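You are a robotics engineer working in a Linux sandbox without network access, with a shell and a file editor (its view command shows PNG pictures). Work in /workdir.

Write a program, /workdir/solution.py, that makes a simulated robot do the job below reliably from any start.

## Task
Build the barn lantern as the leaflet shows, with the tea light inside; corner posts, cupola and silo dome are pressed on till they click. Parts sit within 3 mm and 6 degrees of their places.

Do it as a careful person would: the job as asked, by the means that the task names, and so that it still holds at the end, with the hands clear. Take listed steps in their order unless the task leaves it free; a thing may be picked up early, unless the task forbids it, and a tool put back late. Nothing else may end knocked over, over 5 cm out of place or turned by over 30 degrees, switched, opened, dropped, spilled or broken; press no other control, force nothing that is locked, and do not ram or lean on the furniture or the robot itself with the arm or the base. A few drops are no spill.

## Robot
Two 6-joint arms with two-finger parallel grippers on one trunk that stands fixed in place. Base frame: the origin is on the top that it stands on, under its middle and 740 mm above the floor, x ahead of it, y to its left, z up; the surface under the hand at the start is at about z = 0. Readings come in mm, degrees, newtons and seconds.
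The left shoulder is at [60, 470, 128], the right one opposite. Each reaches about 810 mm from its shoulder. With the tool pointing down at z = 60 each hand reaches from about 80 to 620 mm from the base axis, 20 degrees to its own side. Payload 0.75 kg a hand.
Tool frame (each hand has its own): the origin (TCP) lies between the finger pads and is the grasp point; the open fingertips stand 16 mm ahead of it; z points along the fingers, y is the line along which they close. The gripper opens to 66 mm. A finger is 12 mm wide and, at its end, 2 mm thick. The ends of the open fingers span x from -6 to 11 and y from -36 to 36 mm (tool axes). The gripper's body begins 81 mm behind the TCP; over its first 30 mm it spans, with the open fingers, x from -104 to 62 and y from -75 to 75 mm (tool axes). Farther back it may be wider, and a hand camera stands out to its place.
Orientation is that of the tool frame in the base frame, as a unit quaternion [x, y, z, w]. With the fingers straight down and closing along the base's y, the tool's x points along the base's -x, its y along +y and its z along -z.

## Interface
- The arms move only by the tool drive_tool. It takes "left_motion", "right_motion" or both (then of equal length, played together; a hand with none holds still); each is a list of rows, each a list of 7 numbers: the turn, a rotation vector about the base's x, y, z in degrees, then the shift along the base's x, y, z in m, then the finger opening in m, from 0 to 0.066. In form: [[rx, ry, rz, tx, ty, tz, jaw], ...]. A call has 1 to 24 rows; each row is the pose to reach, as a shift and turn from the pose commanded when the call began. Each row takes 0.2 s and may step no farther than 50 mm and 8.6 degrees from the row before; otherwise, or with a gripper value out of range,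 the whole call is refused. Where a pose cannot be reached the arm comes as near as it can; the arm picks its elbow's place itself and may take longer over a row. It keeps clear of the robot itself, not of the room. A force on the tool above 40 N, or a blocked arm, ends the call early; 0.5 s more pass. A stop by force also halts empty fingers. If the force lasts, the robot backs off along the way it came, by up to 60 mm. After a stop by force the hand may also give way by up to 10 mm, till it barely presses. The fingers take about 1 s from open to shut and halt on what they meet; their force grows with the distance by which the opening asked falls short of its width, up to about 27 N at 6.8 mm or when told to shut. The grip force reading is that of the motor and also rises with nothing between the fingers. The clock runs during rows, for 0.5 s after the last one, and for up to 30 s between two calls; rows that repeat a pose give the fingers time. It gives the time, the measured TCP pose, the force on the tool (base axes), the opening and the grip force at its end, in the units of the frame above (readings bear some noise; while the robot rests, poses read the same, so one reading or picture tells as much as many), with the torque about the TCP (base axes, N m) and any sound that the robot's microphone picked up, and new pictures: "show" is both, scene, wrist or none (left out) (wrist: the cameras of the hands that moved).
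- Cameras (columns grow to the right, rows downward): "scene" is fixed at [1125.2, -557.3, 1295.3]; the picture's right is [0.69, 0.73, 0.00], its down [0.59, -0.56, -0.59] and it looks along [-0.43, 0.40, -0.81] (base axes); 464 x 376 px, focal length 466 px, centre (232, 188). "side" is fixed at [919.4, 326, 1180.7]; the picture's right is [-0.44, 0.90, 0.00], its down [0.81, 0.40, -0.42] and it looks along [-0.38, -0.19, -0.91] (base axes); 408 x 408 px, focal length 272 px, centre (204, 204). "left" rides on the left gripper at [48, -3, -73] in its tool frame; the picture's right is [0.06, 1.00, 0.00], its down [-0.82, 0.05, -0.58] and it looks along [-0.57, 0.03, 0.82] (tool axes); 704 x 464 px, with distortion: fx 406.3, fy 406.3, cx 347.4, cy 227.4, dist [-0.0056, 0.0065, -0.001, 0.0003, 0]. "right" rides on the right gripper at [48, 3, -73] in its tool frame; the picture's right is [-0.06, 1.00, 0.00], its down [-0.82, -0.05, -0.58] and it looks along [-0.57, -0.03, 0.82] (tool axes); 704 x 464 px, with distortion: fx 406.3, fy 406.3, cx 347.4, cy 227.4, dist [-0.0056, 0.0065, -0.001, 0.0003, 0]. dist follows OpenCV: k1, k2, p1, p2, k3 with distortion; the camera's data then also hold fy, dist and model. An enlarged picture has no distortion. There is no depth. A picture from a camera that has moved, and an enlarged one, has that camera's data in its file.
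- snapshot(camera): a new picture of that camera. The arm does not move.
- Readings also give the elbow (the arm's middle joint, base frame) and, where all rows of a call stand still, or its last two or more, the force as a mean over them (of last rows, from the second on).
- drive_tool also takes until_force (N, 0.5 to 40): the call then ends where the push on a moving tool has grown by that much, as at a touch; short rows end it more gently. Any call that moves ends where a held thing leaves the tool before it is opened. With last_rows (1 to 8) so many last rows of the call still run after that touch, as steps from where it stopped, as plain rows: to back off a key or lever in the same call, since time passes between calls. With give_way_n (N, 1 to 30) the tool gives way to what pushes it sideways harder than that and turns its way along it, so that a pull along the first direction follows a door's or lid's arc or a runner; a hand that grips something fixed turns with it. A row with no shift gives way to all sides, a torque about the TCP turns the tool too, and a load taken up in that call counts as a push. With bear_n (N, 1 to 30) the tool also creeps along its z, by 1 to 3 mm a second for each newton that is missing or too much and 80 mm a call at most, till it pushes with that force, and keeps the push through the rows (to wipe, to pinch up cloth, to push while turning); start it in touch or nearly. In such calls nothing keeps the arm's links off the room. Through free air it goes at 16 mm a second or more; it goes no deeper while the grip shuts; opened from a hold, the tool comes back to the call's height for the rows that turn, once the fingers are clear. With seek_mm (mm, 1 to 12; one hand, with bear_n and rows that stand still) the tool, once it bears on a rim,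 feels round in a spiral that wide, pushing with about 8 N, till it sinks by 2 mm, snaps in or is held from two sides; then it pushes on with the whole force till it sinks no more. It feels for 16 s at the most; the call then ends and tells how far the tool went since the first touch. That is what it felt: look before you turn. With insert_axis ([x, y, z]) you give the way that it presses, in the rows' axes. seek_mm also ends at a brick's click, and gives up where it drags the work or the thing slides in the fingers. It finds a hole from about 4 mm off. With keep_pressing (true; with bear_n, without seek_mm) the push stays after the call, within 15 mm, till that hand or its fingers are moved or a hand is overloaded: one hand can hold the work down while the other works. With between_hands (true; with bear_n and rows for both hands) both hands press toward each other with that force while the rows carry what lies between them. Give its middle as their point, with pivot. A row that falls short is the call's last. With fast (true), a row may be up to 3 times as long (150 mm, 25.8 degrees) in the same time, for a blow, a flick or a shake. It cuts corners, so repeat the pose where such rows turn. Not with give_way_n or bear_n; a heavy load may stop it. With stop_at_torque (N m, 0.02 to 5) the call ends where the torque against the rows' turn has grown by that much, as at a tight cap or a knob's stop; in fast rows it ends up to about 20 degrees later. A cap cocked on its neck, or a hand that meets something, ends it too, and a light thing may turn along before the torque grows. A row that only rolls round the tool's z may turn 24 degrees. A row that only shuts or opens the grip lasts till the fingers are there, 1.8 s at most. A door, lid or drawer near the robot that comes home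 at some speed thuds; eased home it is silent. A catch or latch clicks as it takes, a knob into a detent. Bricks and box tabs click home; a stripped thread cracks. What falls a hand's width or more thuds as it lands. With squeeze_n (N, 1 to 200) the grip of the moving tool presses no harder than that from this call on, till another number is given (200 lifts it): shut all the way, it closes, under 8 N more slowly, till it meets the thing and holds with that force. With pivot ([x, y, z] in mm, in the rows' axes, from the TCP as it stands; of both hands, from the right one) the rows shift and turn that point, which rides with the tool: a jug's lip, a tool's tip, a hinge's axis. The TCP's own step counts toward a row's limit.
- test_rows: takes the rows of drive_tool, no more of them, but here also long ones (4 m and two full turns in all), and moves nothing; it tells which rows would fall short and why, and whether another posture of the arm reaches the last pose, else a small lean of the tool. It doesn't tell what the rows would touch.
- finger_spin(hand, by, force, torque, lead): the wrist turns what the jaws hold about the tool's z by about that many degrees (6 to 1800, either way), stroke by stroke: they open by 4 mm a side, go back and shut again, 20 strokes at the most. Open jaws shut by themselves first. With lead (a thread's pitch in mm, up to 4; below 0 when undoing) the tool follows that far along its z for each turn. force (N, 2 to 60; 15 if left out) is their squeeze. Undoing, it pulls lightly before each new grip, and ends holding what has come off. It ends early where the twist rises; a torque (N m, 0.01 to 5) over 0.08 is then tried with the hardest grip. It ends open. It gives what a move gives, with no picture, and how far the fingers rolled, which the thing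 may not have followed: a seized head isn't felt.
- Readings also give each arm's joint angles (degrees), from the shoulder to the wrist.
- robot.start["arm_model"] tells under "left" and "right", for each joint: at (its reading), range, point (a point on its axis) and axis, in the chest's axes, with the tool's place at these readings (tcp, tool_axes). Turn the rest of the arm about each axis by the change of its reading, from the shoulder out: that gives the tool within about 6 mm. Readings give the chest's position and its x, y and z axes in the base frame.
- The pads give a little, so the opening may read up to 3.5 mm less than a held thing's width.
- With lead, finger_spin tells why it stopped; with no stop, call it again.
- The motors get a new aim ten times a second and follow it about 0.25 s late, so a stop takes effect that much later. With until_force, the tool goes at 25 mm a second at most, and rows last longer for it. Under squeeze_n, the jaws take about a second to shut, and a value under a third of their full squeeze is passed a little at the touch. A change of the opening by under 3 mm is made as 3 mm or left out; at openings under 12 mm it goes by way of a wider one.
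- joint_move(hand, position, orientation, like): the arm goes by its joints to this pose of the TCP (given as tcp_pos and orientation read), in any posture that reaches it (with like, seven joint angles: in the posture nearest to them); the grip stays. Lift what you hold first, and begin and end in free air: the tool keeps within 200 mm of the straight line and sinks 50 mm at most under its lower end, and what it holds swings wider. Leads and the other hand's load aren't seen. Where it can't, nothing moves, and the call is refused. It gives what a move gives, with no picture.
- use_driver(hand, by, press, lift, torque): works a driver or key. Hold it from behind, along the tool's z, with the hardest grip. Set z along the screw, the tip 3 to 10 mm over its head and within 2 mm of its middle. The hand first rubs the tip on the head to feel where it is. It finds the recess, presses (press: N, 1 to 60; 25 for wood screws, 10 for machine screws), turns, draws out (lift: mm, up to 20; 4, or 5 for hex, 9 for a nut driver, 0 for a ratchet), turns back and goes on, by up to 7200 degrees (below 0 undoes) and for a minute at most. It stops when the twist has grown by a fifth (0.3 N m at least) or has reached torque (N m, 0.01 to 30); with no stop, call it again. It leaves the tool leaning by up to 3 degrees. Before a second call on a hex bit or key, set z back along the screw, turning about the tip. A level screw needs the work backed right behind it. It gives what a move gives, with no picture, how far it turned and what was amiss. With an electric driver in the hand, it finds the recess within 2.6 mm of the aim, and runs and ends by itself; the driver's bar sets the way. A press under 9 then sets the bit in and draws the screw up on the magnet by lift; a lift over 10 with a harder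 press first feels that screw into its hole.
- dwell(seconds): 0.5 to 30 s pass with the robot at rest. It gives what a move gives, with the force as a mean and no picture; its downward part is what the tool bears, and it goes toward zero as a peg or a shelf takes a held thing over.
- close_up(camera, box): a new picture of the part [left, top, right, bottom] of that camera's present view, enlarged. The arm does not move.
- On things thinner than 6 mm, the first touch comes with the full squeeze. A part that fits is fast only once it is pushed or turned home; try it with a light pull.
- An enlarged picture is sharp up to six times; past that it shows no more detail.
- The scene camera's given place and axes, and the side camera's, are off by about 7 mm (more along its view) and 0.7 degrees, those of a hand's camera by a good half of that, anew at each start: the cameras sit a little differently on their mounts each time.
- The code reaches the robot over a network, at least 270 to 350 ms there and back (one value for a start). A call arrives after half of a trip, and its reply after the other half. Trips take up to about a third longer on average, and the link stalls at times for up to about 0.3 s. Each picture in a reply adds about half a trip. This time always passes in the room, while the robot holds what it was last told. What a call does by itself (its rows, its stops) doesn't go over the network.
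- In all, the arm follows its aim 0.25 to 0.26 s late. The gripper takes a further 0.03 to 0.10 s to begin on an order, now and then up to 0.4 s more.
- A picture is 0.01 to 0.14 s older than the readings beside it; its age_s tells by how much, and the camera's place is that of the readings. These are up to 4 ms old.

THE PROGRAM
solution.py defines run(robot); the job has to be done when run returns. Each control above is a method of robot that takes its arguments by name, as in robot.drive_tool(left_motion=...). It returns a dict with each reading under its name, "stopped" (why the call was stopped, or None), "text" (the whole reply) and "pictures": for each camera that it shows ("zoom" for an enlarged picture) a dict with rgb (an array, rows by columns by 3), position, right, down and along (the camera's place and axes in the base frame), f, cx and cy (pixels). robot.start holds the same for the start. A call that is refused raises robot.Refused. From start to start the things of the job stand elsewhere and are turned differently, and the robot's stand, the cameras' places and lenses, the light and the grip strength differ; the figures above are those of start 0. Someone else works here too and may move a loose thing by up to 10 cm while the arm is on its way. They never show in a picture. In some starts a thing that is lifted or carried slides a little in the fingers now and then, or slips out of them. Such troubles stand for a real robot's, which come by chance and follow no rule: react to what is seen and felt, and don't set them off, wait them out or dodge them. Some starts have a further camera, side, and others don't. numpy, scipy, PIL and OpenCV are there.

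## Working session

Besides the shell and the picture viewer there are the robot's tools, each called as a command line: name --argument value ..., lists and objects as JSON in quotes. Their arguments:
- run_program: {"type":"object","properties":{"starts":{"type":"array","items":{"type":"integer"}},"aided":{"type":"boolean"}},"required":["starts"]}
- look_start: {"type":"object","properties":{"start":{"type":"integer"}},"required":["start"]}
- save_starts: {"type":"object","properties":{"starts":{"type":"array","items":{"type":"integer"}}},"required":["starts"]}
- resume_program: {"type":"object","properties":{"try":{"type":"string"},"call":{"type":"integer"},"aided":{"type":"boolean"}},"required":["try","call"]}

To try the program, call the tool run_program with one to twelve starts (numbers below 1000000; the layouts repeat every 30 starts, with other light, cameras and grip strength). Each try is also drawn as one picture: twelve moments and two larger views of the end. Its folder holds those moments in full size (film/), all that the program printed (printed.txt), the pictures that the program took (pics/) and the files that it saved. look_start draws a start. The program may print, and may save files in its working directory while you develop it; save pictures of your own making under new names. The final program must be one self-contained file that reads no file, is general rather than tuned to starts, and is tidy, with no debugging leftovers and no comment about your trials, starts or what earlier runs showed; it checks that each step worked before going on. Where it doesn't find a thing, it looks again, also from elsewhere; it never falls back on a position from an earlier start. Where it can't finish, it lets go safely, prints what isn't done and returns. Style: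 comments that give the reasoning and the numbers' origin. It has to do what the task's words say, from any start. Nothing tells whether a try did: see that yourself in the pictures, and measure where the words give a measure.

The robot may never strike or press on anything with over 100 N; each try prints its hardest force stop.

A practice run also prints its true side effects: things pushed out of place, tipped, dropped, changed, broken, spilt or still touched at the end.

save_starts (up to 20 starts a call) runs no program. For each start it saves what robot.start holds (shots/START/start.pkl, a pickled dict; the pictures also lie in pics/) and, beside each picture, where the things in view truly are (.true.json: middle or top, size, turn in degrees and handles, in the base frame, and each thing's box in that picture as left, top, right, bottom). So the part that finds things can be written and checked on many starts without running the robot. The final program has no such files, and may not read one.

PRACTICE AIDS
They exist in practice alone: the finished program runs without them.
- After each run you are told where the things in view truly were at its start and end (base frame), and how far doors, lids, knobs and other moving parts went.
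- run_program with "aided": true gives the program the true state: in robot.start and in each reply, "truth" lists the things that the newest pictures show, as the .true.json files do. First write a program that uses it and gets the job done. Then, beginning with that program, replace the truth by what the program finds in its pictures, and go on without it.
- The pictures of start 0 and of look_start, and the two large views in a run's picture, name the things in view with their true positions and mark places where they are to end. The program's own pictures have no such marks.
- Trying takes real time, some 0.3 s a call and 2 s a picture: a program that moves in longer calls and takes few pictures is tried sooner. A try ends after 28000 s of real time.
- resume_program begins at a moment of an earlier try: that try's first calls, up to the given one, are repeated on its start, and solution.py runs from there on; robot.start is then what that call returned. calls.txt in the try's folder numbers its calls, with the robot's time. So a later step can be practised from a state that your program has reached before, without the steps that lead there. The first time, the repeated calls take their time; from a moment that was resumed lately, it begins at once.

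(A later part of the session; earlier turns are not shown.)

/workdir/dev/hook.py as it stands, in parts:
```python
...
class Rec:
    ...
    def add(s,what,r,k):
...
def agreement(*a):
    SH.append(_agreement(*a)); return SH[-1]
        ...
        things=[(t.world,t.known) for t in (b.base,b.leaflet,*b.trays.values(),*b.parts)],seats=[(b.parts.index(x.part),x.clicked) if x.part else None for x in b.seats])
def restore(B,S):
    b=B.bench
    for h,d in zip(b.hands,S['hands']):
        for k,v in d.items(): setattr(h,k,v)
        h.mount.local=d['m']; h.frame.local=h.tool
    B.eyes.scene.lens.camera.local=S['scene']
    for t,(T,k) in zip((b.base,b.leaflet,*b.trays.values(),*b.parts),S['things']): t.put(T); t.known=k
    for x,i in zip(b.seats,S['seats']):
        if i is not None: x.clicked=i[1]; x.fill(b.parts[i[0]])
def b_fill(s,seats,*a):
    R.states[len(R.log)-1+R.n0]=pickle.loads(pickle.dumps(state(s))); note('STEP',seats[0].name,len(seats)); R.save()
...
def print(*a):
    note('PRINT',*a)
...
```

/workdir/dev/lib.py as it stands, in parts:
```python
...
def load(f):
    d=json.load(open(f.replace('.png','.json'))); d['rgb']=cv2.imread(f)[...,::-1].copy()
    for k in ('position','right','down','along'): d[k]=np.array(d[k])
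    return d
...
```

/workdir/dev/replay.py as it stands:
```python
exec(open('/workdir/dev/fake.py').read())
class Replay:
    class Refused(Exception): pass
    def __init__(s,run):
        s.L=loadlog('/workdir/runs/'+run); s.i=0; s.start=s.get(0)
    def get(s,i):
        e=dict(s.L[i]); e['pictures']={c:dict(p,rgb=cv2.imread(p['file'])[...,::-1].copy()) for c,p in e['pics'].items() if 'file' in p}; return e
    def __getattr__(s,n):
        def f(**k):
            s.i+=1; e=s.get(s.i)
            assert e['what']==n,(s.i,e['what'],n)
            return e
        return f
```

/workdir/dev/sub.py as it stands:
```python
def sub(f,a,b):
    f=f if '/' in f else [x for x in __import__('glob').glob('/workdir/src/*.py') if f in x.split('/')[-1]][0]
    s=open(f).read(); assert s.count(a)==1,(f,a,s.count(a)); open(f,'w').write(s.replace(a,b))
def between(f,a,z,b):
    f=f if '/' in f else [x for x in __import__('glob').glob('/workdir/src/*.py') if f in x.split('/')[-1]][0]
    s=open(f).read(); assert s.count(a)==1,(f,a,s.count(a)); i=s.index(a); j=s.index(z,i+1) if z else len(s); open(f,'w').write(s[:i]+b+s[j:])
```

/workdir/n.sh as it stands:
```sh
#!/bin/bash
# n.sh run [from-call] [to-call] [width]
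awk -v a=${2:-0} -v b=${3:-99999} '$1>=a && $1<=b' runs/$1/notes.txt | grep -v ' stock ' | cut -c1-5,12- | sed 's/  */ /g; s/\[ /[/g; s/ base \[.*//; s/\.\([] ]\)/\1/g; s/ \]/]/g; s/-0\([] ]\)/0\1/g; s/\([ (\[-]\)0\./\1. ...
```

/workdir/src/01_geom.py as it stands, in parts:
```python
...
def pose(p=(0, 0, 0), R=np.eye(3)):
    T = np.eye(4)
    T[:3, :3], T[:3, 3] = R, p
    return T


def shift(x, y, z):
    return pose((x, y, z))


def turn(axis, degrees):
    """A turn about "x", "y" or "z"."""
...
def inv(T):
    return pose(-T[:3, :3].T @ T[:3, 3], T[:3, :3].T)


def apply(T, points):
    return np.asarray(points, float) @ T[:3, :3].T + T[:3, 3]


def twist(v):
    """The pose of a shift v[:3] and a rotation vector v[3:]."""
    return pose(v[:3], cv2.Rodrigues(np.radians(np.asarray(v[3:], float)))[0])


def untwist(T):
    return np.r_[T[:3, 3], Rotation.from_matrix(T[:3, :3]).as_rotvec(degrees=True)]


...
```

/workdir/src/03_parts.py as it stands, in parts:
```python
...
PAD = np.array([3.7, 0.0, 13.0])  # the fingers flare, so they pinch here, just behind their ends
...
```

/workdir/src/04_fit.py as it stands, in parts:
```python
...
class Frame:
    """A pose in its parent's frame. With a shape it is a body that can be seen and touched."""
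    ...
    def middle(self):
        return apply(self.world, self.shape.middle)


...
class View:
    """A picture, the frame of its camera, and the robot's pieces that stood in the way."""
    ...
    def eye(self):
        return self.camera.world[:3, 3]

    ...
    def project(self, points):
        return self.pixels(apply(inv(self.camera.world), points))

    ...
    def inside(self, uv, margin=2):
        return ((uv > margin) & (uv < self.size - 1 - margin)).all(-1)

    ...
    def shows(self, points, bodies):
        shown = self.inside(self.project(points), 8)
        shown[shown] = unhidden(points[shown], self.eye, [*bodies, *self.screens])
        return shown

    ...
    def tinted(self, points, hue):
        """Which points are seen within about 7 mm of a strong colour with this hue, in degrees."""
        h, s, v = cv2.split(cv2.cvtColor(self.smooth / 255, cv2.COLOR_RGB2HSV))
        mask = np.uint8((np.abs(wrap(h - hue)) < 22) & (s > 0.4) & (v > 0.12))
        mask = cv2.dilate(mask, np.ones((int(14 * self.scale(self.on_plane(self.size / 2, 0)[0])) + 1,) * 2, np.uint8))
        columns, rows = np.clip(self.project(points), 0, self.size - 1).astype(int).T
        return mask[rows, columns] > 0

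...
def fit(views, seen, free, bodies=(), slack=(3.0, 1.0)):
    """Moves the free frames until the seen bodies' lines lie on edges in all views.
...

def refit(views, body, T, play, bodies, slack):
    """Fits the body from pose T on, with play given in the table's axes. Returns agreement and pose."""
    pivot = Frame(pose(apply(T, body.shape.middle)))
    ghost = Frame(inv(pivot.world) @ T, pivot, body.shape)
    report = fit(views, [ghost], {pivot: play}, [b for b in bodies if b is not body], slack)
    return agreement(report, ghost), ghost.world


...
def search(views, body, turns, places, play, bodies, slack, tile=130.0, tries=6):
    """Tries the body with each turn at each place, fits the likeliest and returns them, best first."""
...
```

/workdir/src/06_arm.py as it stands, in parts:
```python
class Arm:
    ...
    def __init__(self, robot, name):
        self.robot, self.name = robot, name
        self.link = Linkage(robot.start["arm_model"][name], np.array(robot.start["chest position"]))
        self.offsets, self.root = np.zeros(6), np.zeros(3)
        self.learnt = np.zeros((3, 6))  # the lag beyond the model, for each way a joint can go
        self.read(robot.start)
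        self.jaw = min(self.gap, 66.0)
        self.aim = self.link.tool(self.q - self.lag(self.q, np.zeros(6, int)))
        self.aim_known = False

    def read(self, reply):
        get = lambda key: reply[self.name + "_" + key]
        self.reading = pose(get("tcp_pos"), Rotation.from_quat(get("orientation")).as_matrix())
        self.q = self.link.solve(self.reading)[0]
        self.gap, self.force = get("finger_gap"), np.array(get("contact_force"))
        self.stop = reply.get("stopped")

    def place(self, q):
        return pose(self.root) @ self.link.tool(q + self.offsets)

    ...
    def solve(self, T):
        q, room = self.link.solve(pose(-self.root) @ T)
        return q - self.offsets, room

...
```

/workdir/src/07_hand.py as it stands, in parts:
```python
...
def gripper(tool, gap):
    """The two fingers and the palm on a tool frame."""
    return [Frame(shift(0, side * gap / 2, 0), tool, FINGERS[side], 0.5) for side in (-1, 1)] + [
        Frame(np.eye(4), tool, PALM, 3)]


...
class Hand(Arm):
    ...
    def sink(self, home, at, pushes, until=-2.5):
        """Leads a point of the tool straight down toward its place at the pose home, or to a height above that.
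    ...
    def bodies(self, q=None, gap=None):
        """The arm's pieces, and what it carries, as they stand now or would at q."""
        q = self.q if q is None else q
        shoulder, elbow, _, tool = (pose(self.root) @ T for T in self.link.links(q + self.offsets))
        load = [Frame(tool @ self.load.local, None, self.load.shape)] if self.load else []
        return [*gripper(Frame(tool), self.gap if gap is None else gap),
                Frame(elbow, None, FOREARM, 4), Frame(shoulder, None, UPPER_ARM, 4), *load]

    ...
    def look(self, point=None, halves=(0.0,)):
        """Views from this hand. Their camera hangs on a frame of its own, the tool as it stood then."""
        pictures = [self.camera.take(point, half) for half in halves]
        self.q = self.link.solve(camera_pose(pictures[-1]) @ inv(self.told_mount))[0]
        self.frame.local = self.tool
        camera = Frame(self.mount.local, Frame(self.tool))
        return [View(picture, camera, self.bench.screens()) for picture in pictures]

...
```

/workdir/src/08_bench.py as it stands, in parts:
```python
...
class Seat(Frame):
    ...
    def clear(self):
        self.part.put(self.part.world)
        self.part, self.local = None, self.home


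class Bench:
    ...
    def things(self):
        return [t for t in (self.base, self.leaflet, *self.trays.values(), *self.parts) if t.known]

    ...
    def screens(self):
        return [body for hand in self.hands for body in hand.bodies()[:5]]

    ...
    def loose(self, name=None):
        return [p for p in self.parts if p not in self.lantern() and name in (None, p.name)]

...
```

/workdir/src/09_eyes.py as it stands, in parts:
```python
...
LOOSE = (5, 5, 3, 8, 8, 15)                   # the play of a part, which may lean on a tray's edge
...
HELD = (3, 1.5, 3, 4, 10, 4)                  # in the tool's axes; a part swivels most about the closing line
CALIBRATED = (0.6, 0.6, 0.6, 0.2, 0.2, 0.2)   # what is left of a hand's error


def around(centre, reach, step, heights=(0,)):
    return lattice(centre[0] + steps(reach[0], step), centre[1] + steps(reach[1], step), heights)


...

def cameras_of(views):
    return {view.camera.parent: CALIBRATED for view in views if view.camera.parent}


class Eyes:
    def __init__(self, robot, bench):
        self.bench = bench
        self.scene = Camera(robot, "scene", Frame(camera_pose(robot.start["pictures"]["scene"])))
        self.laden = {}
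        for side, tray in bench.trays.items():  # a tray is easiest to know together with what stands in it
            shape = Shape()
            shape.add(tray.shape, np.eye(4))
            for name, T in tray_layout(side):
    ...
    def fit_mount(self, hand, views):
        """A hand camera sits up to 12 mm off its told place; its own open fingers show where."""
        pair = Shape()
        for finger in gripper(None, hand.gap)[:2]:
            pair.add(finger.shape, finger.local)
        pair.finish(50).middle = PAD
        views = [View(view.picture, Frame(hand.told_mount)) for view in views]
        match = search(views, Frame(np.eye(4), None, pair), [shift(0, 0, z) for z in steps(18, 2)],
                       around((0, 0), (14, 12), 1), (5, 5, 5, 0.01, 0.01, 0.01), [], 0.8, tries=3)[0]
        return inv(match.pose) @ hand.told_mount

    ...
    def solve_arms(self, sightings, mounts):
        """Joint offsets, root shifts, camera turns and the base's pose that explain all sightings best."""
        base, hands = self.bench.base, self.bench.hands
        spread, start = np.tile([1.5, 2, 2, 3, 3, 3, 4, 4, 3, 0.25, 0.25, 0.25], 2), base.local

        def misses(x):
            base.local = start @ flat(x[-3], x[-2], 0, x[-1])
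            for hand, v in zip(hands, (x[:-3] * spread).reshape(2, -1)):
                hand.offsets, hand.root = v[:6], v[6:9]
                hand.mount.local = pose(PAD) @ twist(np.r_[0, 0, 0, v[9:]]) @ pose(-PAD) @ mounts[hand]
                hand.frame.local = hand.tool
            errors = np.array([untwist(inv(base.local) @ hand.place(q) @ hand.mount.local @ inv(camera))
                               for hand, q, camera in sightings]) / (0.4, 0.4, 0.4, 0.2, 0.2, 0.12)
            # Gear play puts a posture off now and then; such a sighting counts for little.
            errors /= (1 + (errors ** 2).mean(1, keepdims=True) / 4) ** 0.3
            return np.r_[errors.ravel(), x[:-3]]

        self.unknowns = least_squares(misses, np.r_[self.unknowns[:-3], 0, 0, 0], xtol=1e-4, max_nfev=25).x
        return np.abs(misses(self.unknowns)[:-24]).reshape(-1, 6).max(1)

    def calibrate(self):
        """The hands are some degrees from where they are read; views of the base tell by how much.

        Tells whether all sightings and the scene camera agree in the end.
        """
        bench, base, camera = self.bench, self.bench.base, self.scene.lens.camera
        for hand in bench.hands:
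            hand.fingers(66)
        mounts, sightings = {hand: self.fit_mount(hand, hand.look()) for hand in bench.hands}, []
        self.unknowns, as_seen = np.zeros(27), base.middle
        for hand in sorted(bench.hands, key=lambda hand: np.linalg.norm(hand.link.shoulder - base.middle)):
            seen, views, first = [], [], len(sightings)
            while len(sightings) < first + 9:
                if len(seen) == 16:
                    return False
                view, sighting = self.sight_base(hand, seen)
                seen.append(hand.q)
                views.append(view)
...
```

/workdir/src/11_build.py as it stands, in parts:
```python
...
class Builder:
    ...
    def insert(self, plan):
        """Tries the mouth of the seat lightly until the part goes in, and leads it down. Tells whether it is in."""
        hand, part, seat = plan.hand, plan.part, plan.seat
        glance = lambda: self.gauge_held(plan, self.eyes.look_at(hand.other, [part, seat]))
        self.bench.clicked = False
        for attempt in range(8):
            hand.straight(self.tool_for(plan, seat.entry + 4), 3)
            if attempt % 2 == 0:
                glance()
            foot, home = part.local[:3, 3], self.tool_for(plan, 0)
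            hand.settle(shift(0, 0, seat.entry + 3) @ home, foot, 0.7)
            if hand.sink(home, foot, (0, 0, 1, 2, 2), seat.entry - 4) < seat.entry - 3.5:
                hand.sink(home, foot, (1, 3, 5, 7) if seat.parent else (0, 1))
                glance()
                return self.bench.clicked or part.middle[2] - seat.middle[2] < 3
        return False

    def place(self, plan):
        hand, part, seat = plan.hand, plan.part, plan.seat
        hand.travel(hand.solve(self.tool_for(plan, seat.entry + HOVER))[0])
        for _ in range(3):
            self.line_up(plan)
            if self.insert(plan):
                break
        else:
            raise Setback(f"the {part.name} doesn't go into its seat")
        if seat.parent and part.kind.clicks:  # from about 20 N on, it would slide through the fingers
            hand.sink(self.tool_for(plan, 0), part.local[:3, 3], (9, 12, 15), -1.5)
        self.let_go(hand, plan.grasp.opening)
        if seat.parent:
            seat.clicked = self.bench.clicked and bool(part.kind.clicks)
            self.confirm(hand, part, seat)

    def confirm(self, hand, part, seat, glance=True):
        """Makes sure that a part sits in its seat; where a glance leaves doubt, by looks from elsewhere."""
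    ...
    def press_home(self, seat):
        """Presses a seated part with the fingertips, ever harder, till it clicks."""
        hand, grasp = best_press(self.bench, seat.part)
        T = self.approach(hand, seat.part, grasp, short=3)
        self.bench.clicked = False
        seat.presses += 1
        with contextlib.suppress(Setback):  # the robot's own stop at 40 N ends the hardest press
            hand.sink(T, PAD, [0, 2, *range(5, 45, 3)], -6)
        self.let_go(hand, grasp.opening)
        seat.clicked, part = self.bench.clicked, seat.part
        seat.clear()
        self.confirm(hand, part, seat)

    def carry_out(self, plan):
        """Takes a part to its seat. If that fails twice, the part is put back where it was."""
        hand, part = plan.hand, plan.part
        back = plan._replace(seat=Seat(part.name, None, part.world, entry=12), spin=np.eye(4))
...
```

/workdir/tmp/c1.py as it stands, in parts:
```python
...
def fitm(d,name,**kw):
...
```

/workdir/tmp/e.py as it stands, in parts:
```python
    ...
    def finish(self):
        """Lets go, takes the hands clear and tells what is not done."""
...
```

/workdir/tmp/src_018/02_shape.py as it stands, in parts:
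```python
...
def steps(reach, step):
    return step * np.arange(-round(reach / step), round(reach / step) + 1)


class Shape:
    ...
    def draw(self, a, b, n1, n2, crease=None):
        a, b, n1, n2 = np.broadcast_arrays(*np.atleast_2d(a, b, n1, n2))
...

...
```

```bash
cd /workdir && cat > tmp/c2.py <<'E'
exec(open('/workdir/tmp/c1.py').read())
for d in D:
    o=[]
    for name in('right','left'):
        r,p,e,S,tq=fitm(d,name,mtr=[4]*3,tilt=[1,1]); o+=[round(r,1),'root',p['root'].round(),'mtr',p['mtr'],'tilt',p['tilt'],'|']
        if r>.85:
            for (q,_),ee,t in zip(S,e,tq): print('    ',d['n'],q.round(),ee,np.round(t[3:5]*100))
    print(d['n'],*o)
E
python3 tmp/c2.py x | sed 's/  */ /g; s/\[ /[/g; s/\.\([] ]\)/\1/g; s/ \]/]/g; s/\([ (\[-]\)0\./\1./g'
```

```text
1 .3 root [-7 -3 0] mtr [-.5 -.1 .7] tilt [-.1 -.1] | .5 root [-11 -3 -0] mtr [-.2 -.2 -.3] tilt [.3 0] |
10 .5 root [-3 1 -0] mtr [.1 -0 .5] tilt [.2 -.5] | .4 root [7 6 -0] mtr [-0 -.2 .5] tilt [-.2 .1] |
 11 [-48 35 41 8 84 134] [.2 .1 -.2 -.1 .4 .1] [-5 13]
 11 [-10 13 98 -62 44 -168] [-.2 .9 .1 .1 -.1 -.1] [22 2]
 11 [-63 21 56 13 76 -144] [-0 .4 -.3 .2 -0 .2] [-8 17]
 11 [-22 -8 114 -31 45 92] [-.2 .4 .1 .1 -0 .1] [13 15]
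 11 [-7 30 70 -50 96 22] [-.2 .2 -0 -.2 -.2 -0] [29 -9]
 11 [-60 -2 95 23 65 27] [-.1 -.1 -.1 .2 -0 .3] [-13 13]
 11 [-43 29 38 -11 104 -21] [.4 -.3 1 -.1 .3 0] [6 6]
 11 [-42 15 80 -20 60 -74] [-.2 .2 .1 0 -.1 -0] [11 15]
 11 [-24 51 33 -45 65 -167] [.3 -1.9 -.7 -.2 -.3 -.5] [24 15]
11 .6 root [0 4 -1] mtr [-.1 .1 -.3] tilt [-.1 -.3] | 1.2 root [11 -1 -1] mtr [-.5 0 -1.1] tilt [0 -.2] |
12 .5 root [2 2 -1] mtr [0 -.3 -.1] tilt [-.1 .2] | .8 root [2 -8 -1] mtr [-.2 .1 .7] tilt [.6 -.5] |
 13 [-27 28 44 -21 89 -68] [.1 .5 .5 .7 -.4 -0] [13 12]
 13 [-20 -10 118 -22 34 99] [.2 -.2 -.6 -.1 -0 0] [7 21]
 13 [-8 35 43 -35 87 169] [-0 -.1 .8 -.1 -.1 -.1] [21 9]
 13 [-51 15 87 37 62 38] [-.4 .2 -.1 -0 .1 -0] [-19 7]
 13 [-48 -11 121 13 31 -78] [-.5 -.7 1.3 -.2 .1 .1] [-4 23]
 13 [-63 29 55 34 80 -157] [.3 .1 0 -.1 .1 0] [-21 9]
 13 [-60 37 36 32 110 0] [-0 .1 -.5 -0 .1 -0] [-18 0]
 13 [0 13 97 -55 79 19] [.3 -.1 -.5 -.1 0 -0] [29 -9]
 13 [-29 2 89 -19 67 -32] [-.2 0 -.7 -0 .1 0] [11 13]
13 .5 root [4 4 -1] mtr [-.2 -0 -.6] tilt [-.3 -.1] | 1.0 root [-16 -1 0] mtr [0 .2 .8] tilt [0 -.2] |
2 .8 root [0 2 -2] mtr [-.2 -.2 .3] tilt [-0 .5] | .5 root [-1 2 -1] mtr [-.4 -.1 .4] tilt [-.1 -.7] |
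 3 [-29 31 48 -19 91 -85] [.5 -.8 -.5 -.1 .2 -.2] [12 6]
 3 [-12 -22 136 -58 22 154] [.3 -.4 -.7 -.2 -.2 .1] [11 11]
 3 [4 34 56 -53 87 161] [.2 -1.3 .5 0 .3 -0] [30 1]
 3 [-53 -16 121 11 43 -62] [-.2 .1 .1 -0 -.1 .2] [-5 20]
 3 [-36 11 82 3 61 98] [.1 -.2 .3 0 -.1 0] [-2 16]
 3 [2 3 103 -55 75 40] [.6 -0 .7 0 .1 .1] [29 -5]
 3 [-53 33 39 29 115 50] [-1 1 -.4 .2 -.1 -.2] [-16 -2]
 3 [-65 18 70 26 74 -161] [-.1 1 -.3 .1 -.3 0] [-16 10]
 3 [4 9 104 -71 46 -164] [-.5 .5 .3 .1 .2 -0] [23 -3]
3 .3 root [-5 0 -1] mtr [-.2 .1 .7] tilt [0 .5] | 1.2 root [-1 -8 1] mtr [-.1 -.1 1.2] tilt [.8 .1] |
4 .4 root [3 2 -0] mtr [-.2 .1 .4] tilt [-0 -.1] | .5 root [-8 1 0] mtr [2.8 -3.5 -9.7] tilt [.3 -.4] |
6 .5 root [2 -3 1] mtr [-.2 -.5 .1] tilt [0 -.4] | .4 root [2 0 0] mtr [-.1 .4 .2] tilt [0 .7] |
8 .5 root [-0 -0 -1] mtr [-.1 .2 .1] tilt [.4 .2] | .4 root [1 -0 1] mtr [-.3 -.3 .5] tilt [.1 -.3] |
9 .5 root [-3 1 -0] mtr [-.7 .6 .3] tilt [-.1 -.5] | .4 root [5 3 -1] mtr [-.1 .2 0] tilt [-.2 .1] |
```

```bash
cd /workdir && cat > tmp/r2.py <<'E'
exec(open('/workdir/dev/replay.py').read())
r=Replay('019_start4'); B=Builder(r); h=B.bench.hands[1]; d=pickle.load(open('data/cal_019_start4.pkl','rb'))
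i=[i for i,e in enumerate(r.L) if e['what']=='snapshot' and e['cam']=='left'][1:10]
print(untwist(d['m']['left']@inv(h.told_mount)),[r.L[k-1].get('left_finger_gap') for k in i])
f=gripper(None,66)[:2]; P=[r.get(k)['pictures']['left'] for k in i]
mean=dict(P[0],rgb=np.mean([p['rgb'] for p in P],0).astype('u1'))
a=[draw(View(p,Frame(d['m']['left'])),f,f) for p in (P[3],mean)]
cv2.imwrite('tmp/a.png',(255*(np.hstack(a)/255.)**.6).astype('u1')[60:400])
E
python3 tmp/r2.py
```

```text
[-11.07   2.25  10.81  -0.     0.     0.01] [66.1, 66.1, 66.1, 66.1, 66.1, 66.1, 66.1, 66.1, 66.1]
```

View /workdir/tmp/a.png

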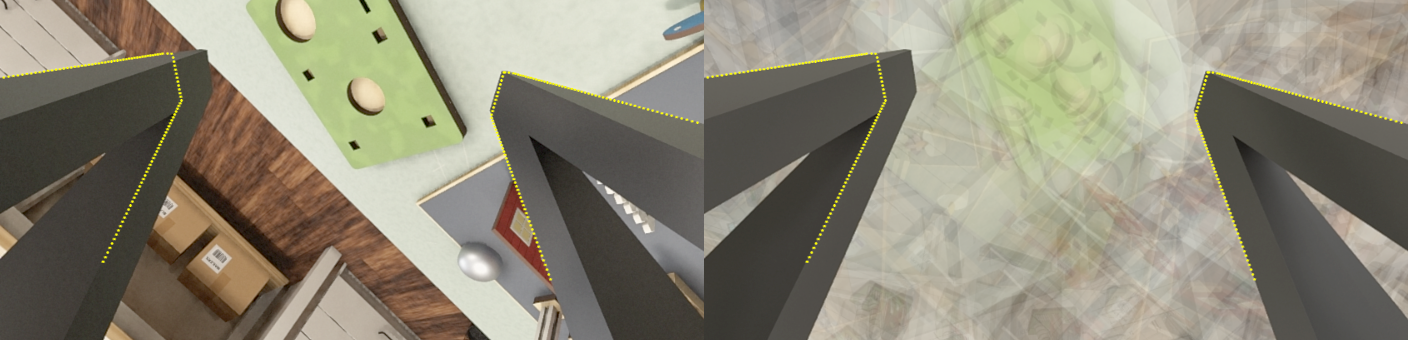

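```bash
cd /workdir && cat > tmp/r2.py <<'E'
exec(open('/workdir/dev/replay.py').read())
np.set_printoptions(precision=1)
for n in (1,2,3,4,6,8,9,10,11,12,13):
  r=Replay('019_start%d'%n); B=Builder(r); d=pickle.load(open('data/cal_019_start%d.pkl'%n,'rb')); o=[]
  for h in B.bench.hands:
    i=[i for i,e in enumerate(r.L) if e['what']=='snapshot' and e['cam']==h.name][:10]
    P=[r.get(k)['pictures'][h.name] for k in i]
    pair=Shape()
    for finger in gripper(None,66.1)[:2]: pair.add(finger.shape,finger.local)
    pair.finish(50).middle=PAD
    v=View(dict(P[0],rgb=np.mean([p['rgb'] for p in P],0)),Frame(h.told_mount))
    m=search([v],Frame(np.eye(4),None,pair),[shift(0,0,z) for z in steps(18,2)],around((0,0),(14,12),1),(5,5,5,.01,.01,.01),[],.8,tries=12)
    alt=[x for x in m if np.abs(x.pose-m[0].pose).max()>2]
    o+=[untwist(inv(m[0].pose)@h.told_mount@inv(d['m'][h.name]))[:3],'%.2f/%.2f alt %.2f/%.2f'%(*m[0][:2],*alt[0][:2])]
  print(n,*o)
E
python3 tmp/r2.py; ./n.sh 019_start9 860 985 200 | grep -E "sink|PRESS|gauge cup|CARRY" | cut -c1-190
```

```text
1 [ 0.1  0.  -0.1] 0.62/0.96 alt 0.46/0.84 [ 0.   0.  -0.1] 0.59/0.96 alt 0.37/0.82
2 [-0.  0.  0.] 0.59/0.96 alt 0.34/0.75 [-0.   0.   0.1] 0.54/0.93 alt 0.31/0.77
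3 [ 0.  -0.   0.1] 0.56/0.91 alt 0.42/0.74 [-0.  -0.   0.1] 0.54/0.97 alt 0.27/0.67
4 [-0.  0.  0.] 0.60/0.96 alt 0.41/0.84 [-0.  -0.   0.1] 0.46/0.85 alt 0.39/0.83
6 [ 0.1  0.  -0.1] 0.59/0.91 alt 0.42/0.73 [ 0.  -0.  -0.1] 0.56/0.92 alt 0.38/0.82
8 [ 0.  -0.   0.1] 0.57/0.83 alt 0.42/0.75 [-0.   0.   0.1] 0.59/0.96 alt 0.42/0.82
9 [ 0.1  0.  -0.2] 0.58/0.96 alt 0.33/0.79 [ 0.1 -0.  -0.1] 0.56/0.96 alt 0.36/0.85
10 [-0.   0.   0.2] 0.55/0.75 alt 0.41/0.79 [-0.  -0.   0.1] 0.59/0.96 alt 0.33/0.70
11 [ 0.1  0.  -0.1] 0.57/0.97 alt 0.27/0.69 [ 0.1 -0.  -0.1] 0.57/0.96 alt 0.33/0.73
12 [ 0.1 -0.  -0.2] 0.56/0.97 alt 0.29/0.69 [ 0.1 -0.  -0.2] 0.53/0.85 alt 0.40/0.80
13 [ 0. -0. -0.] 0.61/0.96 alt 0.40/0.82 [ 0.1 -0.  -0.1] 0.58/0.96 alt 0.40/0.80
 861 gauge cupola ag .97 v2 t1 chg [.1 .1 -.2 .4 -.4 -.7] err [.7 -.1 .9] tilt 1/1 seat [-.5 .7 10 -.4 .1 0]
 866 sink (-.4 .1 11.1) (.1 .6 9.0) (-.2 -.1 7.0) (-.0 -.1 3.9) f4
 871 sink (-.0 -.1 3.9) (-.9 -.4 1.9 p1) (-.2 -.4 1.8 p1) (-.3 -.4 1.6 p3) (.7 -.6 1.6 p5) (.5 -.5 1.5 p7) f9
 873 gauge cupola ag .92 v2 t1 chg [-.9 0 .9 .1 .7 .2] err [1 0 .1] tilt 0/0 seat [-.2 -.2 -.1 -.1 .2 0]
 877 sink (.1 -.2 -.1) (-.5 .1 -1.2 p9) (-.3 -.3 -1.2 p9) (.1 -.1 -1.4 p12) (-.1 -.3 -1.5 p15) f13
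 884 gauge cupola ag .91 v4 t1 chg [-.6 .6 1.3 .9 -.7 .7] err [-.4 .7 .1] tilt 0/0 seat [.2 .1 .1 -.3 .4 0]
 886 PRESS cupola
 917 gauge cupola ag .87 v4 t1 chg [0 .6 .4 -.8 .4 .3] err [.6 .3 .5] tilt 1/0 seat [-.1 -.2 -.4 -.3 1 0]
 919 PRESS cupola
 958 gauge cupola ag .90 v4 t1 chg [1.3 -1 0 .6 .1 -.2] err [.9 -.7 .5] tilt 0/0 seat [-.1 0 -.1 .2 0 0]
 960 PRESS cupola
```

```bash
cd /workdir && python3 - <<'E'
import pickle,collections,glob
L=pickle.load(open('/workdir/runs/019_start9/log.pkl','rb'))
print([(e['n'],e['heard']) for e in L if e.get('heard')])
for e in L[855:990]:
    t=[t for t in e.get('truth') or [] if 'cupola' in t['name']]
    if t and e['what']=='close_up': print(e['n'],t[0]['centre'],t[0]['tilt'],end='; ')
print(); print({k:v for k,v in t[0].items() if k not in('box',)} if t else '')
print([(e['n'],e['right_tcp_pos'][2],e['right_contact_force'][2]) for e in L[893:911] if 'right_tcp_pos' in e])
E
for s in 019_start2 019_start10 019_start12 018_start5; do echo $s; ./n.sh $s | grep -E "CLICK|PRESS" | sed 's/.*\(PRESS.*\)/\1/; s/.*(\([^()]*\)) f/\1 f/' | tr '\n' ';' | cut -c1-420; echo; done
cat > tmp/r3.py <<'E'
exec(open('/workdir/dev/replay.py').read()); a=[]
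for n,k,mtr in (4,1,(2.8,-3.5,-9.7)),(10,0,(0,0,0)):
    r=Replay('019_start%d'%n); B=Builder(r); h=B.bench.hands[k]; d=pickle.load(open('data/cal_019_start%d.pkl'%n,'rb'))
    i=[i for i,e in enumerate(r.L) if e['what']=='snapshot' and e['cam']==h.name][:10]
    f=gripper(None,66)[:2]; P=[r.get(k)['pictures'][h.name] for k in i]
    v=View(dict(P[0],rgb=np.mean([p['rgb'] for p in P],0).astype('u1')),Frame(pose(mtr)@d['m'][h.name]))
    print(fit([v],f,{v.camera:(3,3,3,.01,.01,.01)},f,(1.5,.7)).values(),untwist(v.camera.local@inv(h.told_mount))); a.append(draw(v,f,f))
cv2.imwrite('tmp/a.png',(255*(np.hstack(a)/255.)**.6).astype('u1')[60:360])
E
python3 tmp/r3.py
```

```text
[(291, 'snap'), (345, 'snap'), (452, 'snap'), (507, 'snap')]
856 [369.0, -21.0, 174.0] 1; 858 [369.0, -21.0, 174.0] 1; 861 [367.0, -20.0, 161.0] 1; 873 [368.0, -20.0, 152.0] 0; 882 [369.0, -21.0, 152.0] 0; 884 [369.0, -21.0, 152.0] 0; 885 [369.0, -21.0, 152.0] 0; 886 [369.0, -21.0, 152.0] 0; 892 [369.0, -21.0, 152.0] 0; 915 [368.0, -20.0, 152.0] 0; 917 [368.0, -20.0, 152.0] 0; 918 [368.0, -20.0, 152.0] 0; 919 [368.0, -20.0, 152.0] 0; 924 [368.0, -20.0, 152.0] 0; 956 [369.0, -20.0, 152.0] 0; 958 [369.0, -20.0, 152.0] 0; 959 [369.0, -20.0, 152.0] 0; 960 [369.0, -20.0, 152.0] 0; 964 [369.0, -20.0, 152.0] 0; 986 [370.0, -21.0, 152.0] 0; 988 [370.0, -21.0, 152.0] 0; 989 [370.0, -21.0, 152.0] 0; 
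{'name': 'barn cupola', 'centre': [370.0, -21.0, 152.0], 'size': [28.0, 28.0, 37.0], 'yaw': 92.0, 'tilt': 0, 'foot_top_z': [134.0, 171.0]}
[(893, 192.4, 5.7), (894, 172.1, 4.7), (895, 173.9, -5.3), (896, 173.0, 5.2), (897, 171.7, -0.5), (898, 171.5, 8.5), (899, 171.4, 1.2), (900, 171.4, 5.8), (901, 171.2, 10.5), (902, 171.0, 10.7), (903, 170.8, 11.1), (904, 170.5, 23.9), (905, 170.3, 29.6), (906, 170.2, 33.2), (907, 170.2, 21.1), (908, 170.0, 26.4), (909, 169.9, 26.3), (910, 170.6, 0.3)]
019_start2
-.2 -.2 .2 p15 f18;.6 -.3 .4 p15 f15;PRESS post;.3 .1 -1.5 p17 f18;-.7 1.3 1.8 p15 f18;-1.4 -.3 .8 p9 f10;PRESS dome;.9 -1.1 -2.8 p17 f16;

019_start10
.6 -.4 .6 p15 f13;PRESS post;-.9 -.5 -1.9 p20 f20;-.2 .8 .5 p15 f15;-.8 .2 .5 p1 f6;.0 .7 .5 f6;PRESS cupola;.2 .6 -2.9 p20 f16;PRESS dome;1.1 -.5 -2.1 p20 f19;

019_start12
-.5 -1.0 .8 p12 f14;-.4 1.5 .5 p12 f16;-.7 1.3 1.0 p1 f6;-.7 1.0 1.4 f6;PRESS post;.2 -.1 -1.4 p17 f16;PRESS cupola;.3 -.1 -2.9 p17 f21;

018_start5
.5 .5 .6 p9 f10;-.1 1.1 .1 p15 f19;-.8 -.4 -1.8 p23 f22;-1.1 -.9 -1.8 p17 f21;.7 -.2 .6 p7 f7;-.1 -.3 -.2 f7;.1 -.4 -2.4 p17 f19;

dict_values([(72, 1.0), (73, 0.8082191780821918)]) [-8.36 -0.9  -0.57 -0.    0.    0.01]
dict_values([(70, 0.9857142857142858), (71, 0.9295774647887324)]) [ 2.81 -0.21 -2.37  0.02  0.   -0.03]
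```

View /workdir/tmp/a.png

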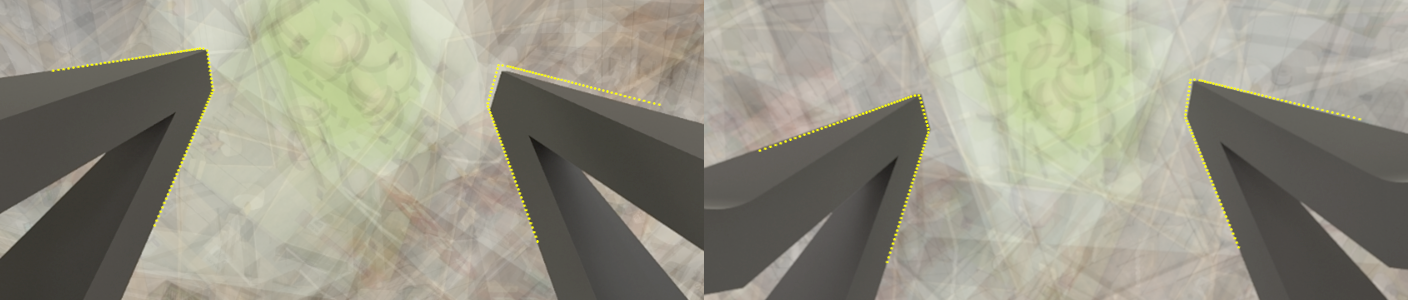

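```bash
cd /workdir && cat > tmp/e.py <<'E'
exec(open('/workdir/dev/sub.py').read())
sub('06_','self.offsets, self.root = np.zeros(6), np.zeros(3)','self.offsets, self.root = np.zeros(6), np.eye(4)  # the joints\' reading errors, and how its foot is off')
sub('06_','return pose(self.root) @ self.link','return self.root @ self.link')
sub('06_','pose(-self.root) @ T','inv(self.root) @ T')
sub('07_','(pose(self.root) @ T for','(self.root @ T for')
sub('09_','''"""Joint offsets, root shifts, camera turns and the base's pose that explain all sightings best."""''','''"""Joint offsets, foot poses, camera turns and the base's pose that explain all sightings best."""''')
sub('09_','np.tile([1.5, 2, 2, 3, 3, 3, 4, 4, 3, 0.25, 0.25, 0.25], 2)','np.tile([1.5, 2, 2, 3, 3, 3, 5, 5, 2, 0.5, 0.5, 0.3, 0.3, 0.3], 2)')
sub('09_','''                hand.offsets, hand.root = v[:6], v[6:9]
''','''                foot = pose(hand.link.shoulder)
                hand.offsets, hand.root = v[:6], foot @ twist(np.r_[v[6:11], 0]) @ inv(foot)
''')
sub('09_','v[9:]','v[11:]')
sub('09_','[:-24]).reshape','[:-len(spread)]).reshape')
sub('09_','np.zeros(27)','np.zeros(31)')
between('09_','        views = [View(view.picture','        return inv(match.pose) @ hand.told','''        # In the mean of several pictures, the fingers stand dark against a blur.
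        grey = np.mean([view.rgb for view in views], axis=(0, 3))
        level = cv2.threshold(np.uint8(grey), 0, 255, cv2.THRESH_OTSU)[0]
        shadow = View(dict(views[0].picture, rgb=np.dstack([np.clip(grey - level, -20, 15)] * 3)), Frame(hand.told_mount))
        match = search([shadow], Frame(np.eye(4), None, pair), [shift(0, 0, z) for z in steps(18, 2)],
                       around((0, 0), (14, 12), 1), (5, 5, 5, 0.4, 0.4, 0.4), [], 1.2)[0]
''')
# cameras are free in every refit
between('04_','    report = fit(views, [ghost]','\n\nMatch','''    cameras = {frame: frame.local for frame in cameras_of(views)}
    report = fit(views, [ghost], {pivot: play, **cameras_of(views)}, [b for b in bodies if b is not body], slack)
    for frame in cameras:  # this is only a trial
        frame.local = cameras[frame]
    return agreement(report, ghost), ghost.world
''')
between('09_','def cameras_of','class Eyes','')
sub('09_','''CALIBRATED = (0.6, 0.6, 0.6, 0.2, 0.2, 0.2)   # what is left of a hand's error
''','')
sub('04_','def refit(','''def cameras_of(views):
    """The hands' cameras as free frames, with the play that the calibration leaves them."""
    return {view.camera.parent: (0.6, 0.6, 0.6, 0.2, 0.2, 0.2) for view in views if view.camera.parent}


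def refit(''')
sub('11_','hand.sink(home, foot, (1, 3, 5, 7) if seat.parent else (0, 1))','hand.sink(home, foot, (0, 1) if not seat.parent else (1, 3) if part.kind.clicks else (1, 3, 5, 7))')
sub('11_','(9, 12, 15), -1.5)','(6, 9, 12, 15), -1.5)')
sub('11_','''            hand.sink(T, PAD, [0, 2, *range(5, 45, 3)], -6)''','''            hand.sink(T, PAD, [0, *range(2, 33 if seat.presses == 1 else 42, 3)], -6)''')
sub('11_','''        seat.clear()
        self.confirm(hand, part, seat)

''','''        seat.clear()
        self.confirm(hand, part, seat)
        # A click may go unheard. Before it, a part stands 1.2 to 1.5 mm proud.
        seat.clicked |= (seat.local - seat.home)[2, 3] < 0.5

''')
E
python3 tmp/e.py; cat > dev/views.py <<'E'
# B,r=at(run,call): bench as at the last STEP before the call; view(B,r,i): the View of log entry i
exec(open('/workdir/dev/replay.py').read())
_h=open('/workdir/dev/hook.py').read(); exec(_h[_h.index('def restore'):_h.index('def b_fill')])
def at(run,call=0):
    r=Replay(run); B=Builder(r); S=pickle.load(open(f'/workdir/runs/{run}/states.pkl','rb')); S=S[max([k for k in S if k<=call] or [min(S)])]
    for d in S['hands']:
        if np.ndim(d['root'])==1: d['root']=pose(d['root'])
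    restore(B,S); return B,r
def view(B,r,i):
    e=r.get(i); p=list(e['pictures'].values())[0]
    for h in B.bench.hands: h.read([x for x in r.L[:i] if h.name+'_tcp_pos' in x][-1])
    if e['cam']=='scene': return View(p,B.eyes.scene.lens.camera,B.bench.screens())
    h=[h for h in B.bench.hands if h.name==e['cam']][0]; h.camera.take=lambda *a:p; return h.look()[0]
def true_of(r,name,i=99999): return [t for e in r.L[:i] for t in (e.get('truth') or []) if name in t['name']][-1]
E
cat > tmp/r2.py <<'E'
exec(open('/workdir/dev/replay.py').read())
np.set_printoptions(precision=1)
for n in (1,2,3,4,8,9,10,11,12,13):
  r=Replay('019_start%d'%n); B=Builder(r); d=pickle.load(open('data/cal_019_start%d.pkl'%n,'rb')); o=[]; M={}
  for h in B.bench.hands:
    i=[i for i,e in enumerate(r.L) if e['what']=='snapshot' and e['cam']==h.name][1:10]
    M[h]=B.eyes.fit_mount(h,[View(r.get(k)['pictures'][h.name],None) for k in i])
    o+=[untwist(pose(-PAD)@M[h]@inv(d['m'][h.name])@pose(PAD))]
  B.eyes.unknowns=np.zeros(31); B.bench.base.local=d['base']; H={h.name:h for h in B.bench.hands}
  for _ in range(2): e=B.eyes.solve_arms([(H[a],q,C) for a,q,C in d['si']],M)
  print(n,*o,np.median(e.reshape(2,-1),1),e.max().round(1))
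E
cat > tmp/r3.py <<'E'
exec(open('/workdir/dev/views.py').read()); rows=[]
for n in 9,12:
    B,r=at('019_start%d'%n); t=true_of(r,'vane'); p=B.bench.loose('vane')[0]; off=B.bench.base.middle-true_of(r,'base',5)['centre']
    V=[view(B,r,i) for i in range(66,97) if r.L[i]['what']=='snapshot' and r.L[i]['cam']=='left']; T=pose(off+t['centre'])@turn('z',t['yaw']+180)@pose(-p.shape.middle)
    s,T=refit(V,p,T,LOOSE,B.bench.things(),(5,2.5,1.2)); m=apply(T,[p.shape.middle]); g=Frame(T,None,p.shape)
    print(n,s,[(int(v.shows(m,B.bench.things())[0]),int(v.tinted(m,207)[0])) for v in V],[(q.name,q.middle.round()) for q in B.bench.loose() if q.known and np.linalg.norm(q.middle-m)<60])
    row=[]
    for v in V:
        u=v.project(m)[0]
        if v.inside(u): row.append(cv2.resize(cv2.getRectSubPix(v.rgb[...,::-1].copy(),(110,80),tuple(map(float,u))),None,fx=2.5,fy=2.5))
    rows.append(np.hstack((row+[row[0]*0]*4)[:4]))
cv2.imwrite('tmp/a.png',np.vstack(rows))
E
export OMP_NUM_THREADS=1; python3 tmp/r2.py | sed 's/  */ /g; s/\[ /[/g; s/\.\([] ]\)/\1/g; s/ \]/]/g; s/\([ (\[-]\)0\./\1./g' & python3 tmp/r3.py; wait
```

```text
9 0.8881987577639752 [(1, 1), (1, 0), (0, 0), (0, 1), (0, 0), (0, 0)] []
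12 0.7833333333333333 [(1, 0), (1, 0), (0, 0), (0, 0), (0, 0), (0, 0)] []
1 [-0 0 .1 -0 -0 .1] [.1 0 .1 -.1 .2 -0] [.6 .9] 1.6
2 [-0 -0 .1 .2 -0 -0] [-0 -.2 .2 0 -0 -.3] [1 1] 2.3
3 [0 .2 .2 -0 .2 .3] [0 .1 .2 -.1 .2 .1] [1.9 .5] 3.1
4 [.1 -0 .2 .1 .3 -0] [2.9 -3.5 -10.2 .2 .1 -.8] [.7 .6] 1.2
8 [0 .2 .2 -.1 .3 .4] [-.1 -.1 .2 -.1 -.1 -.1] [.6 .7] 1.3
9 [.1 -.1 -0 0 .2 -.1] [-.1 0 .5 -.1 0 -0] [1 .6] 1.4
10 [.1 -.3 .2 .2 -0 -.4] [-.1 .1 .2 -.1 -.2 .1] [.7 .7] 1.5
11 [.1 0 .1 .2 .3 .1] [-0 .1 .2 -.1 .1 0] [1.2 1.1] 4.2
12 [.1 .1 .2 -.1 .3 .1] [0 .3 .2 -.2 .2 .3] [1.2 .7] 2.2
13 [-.1 .1 .3 .1 -.1 .1] [.1 -.1 -0 -0 .2 -.1] [1.3 .8] 2.8
```

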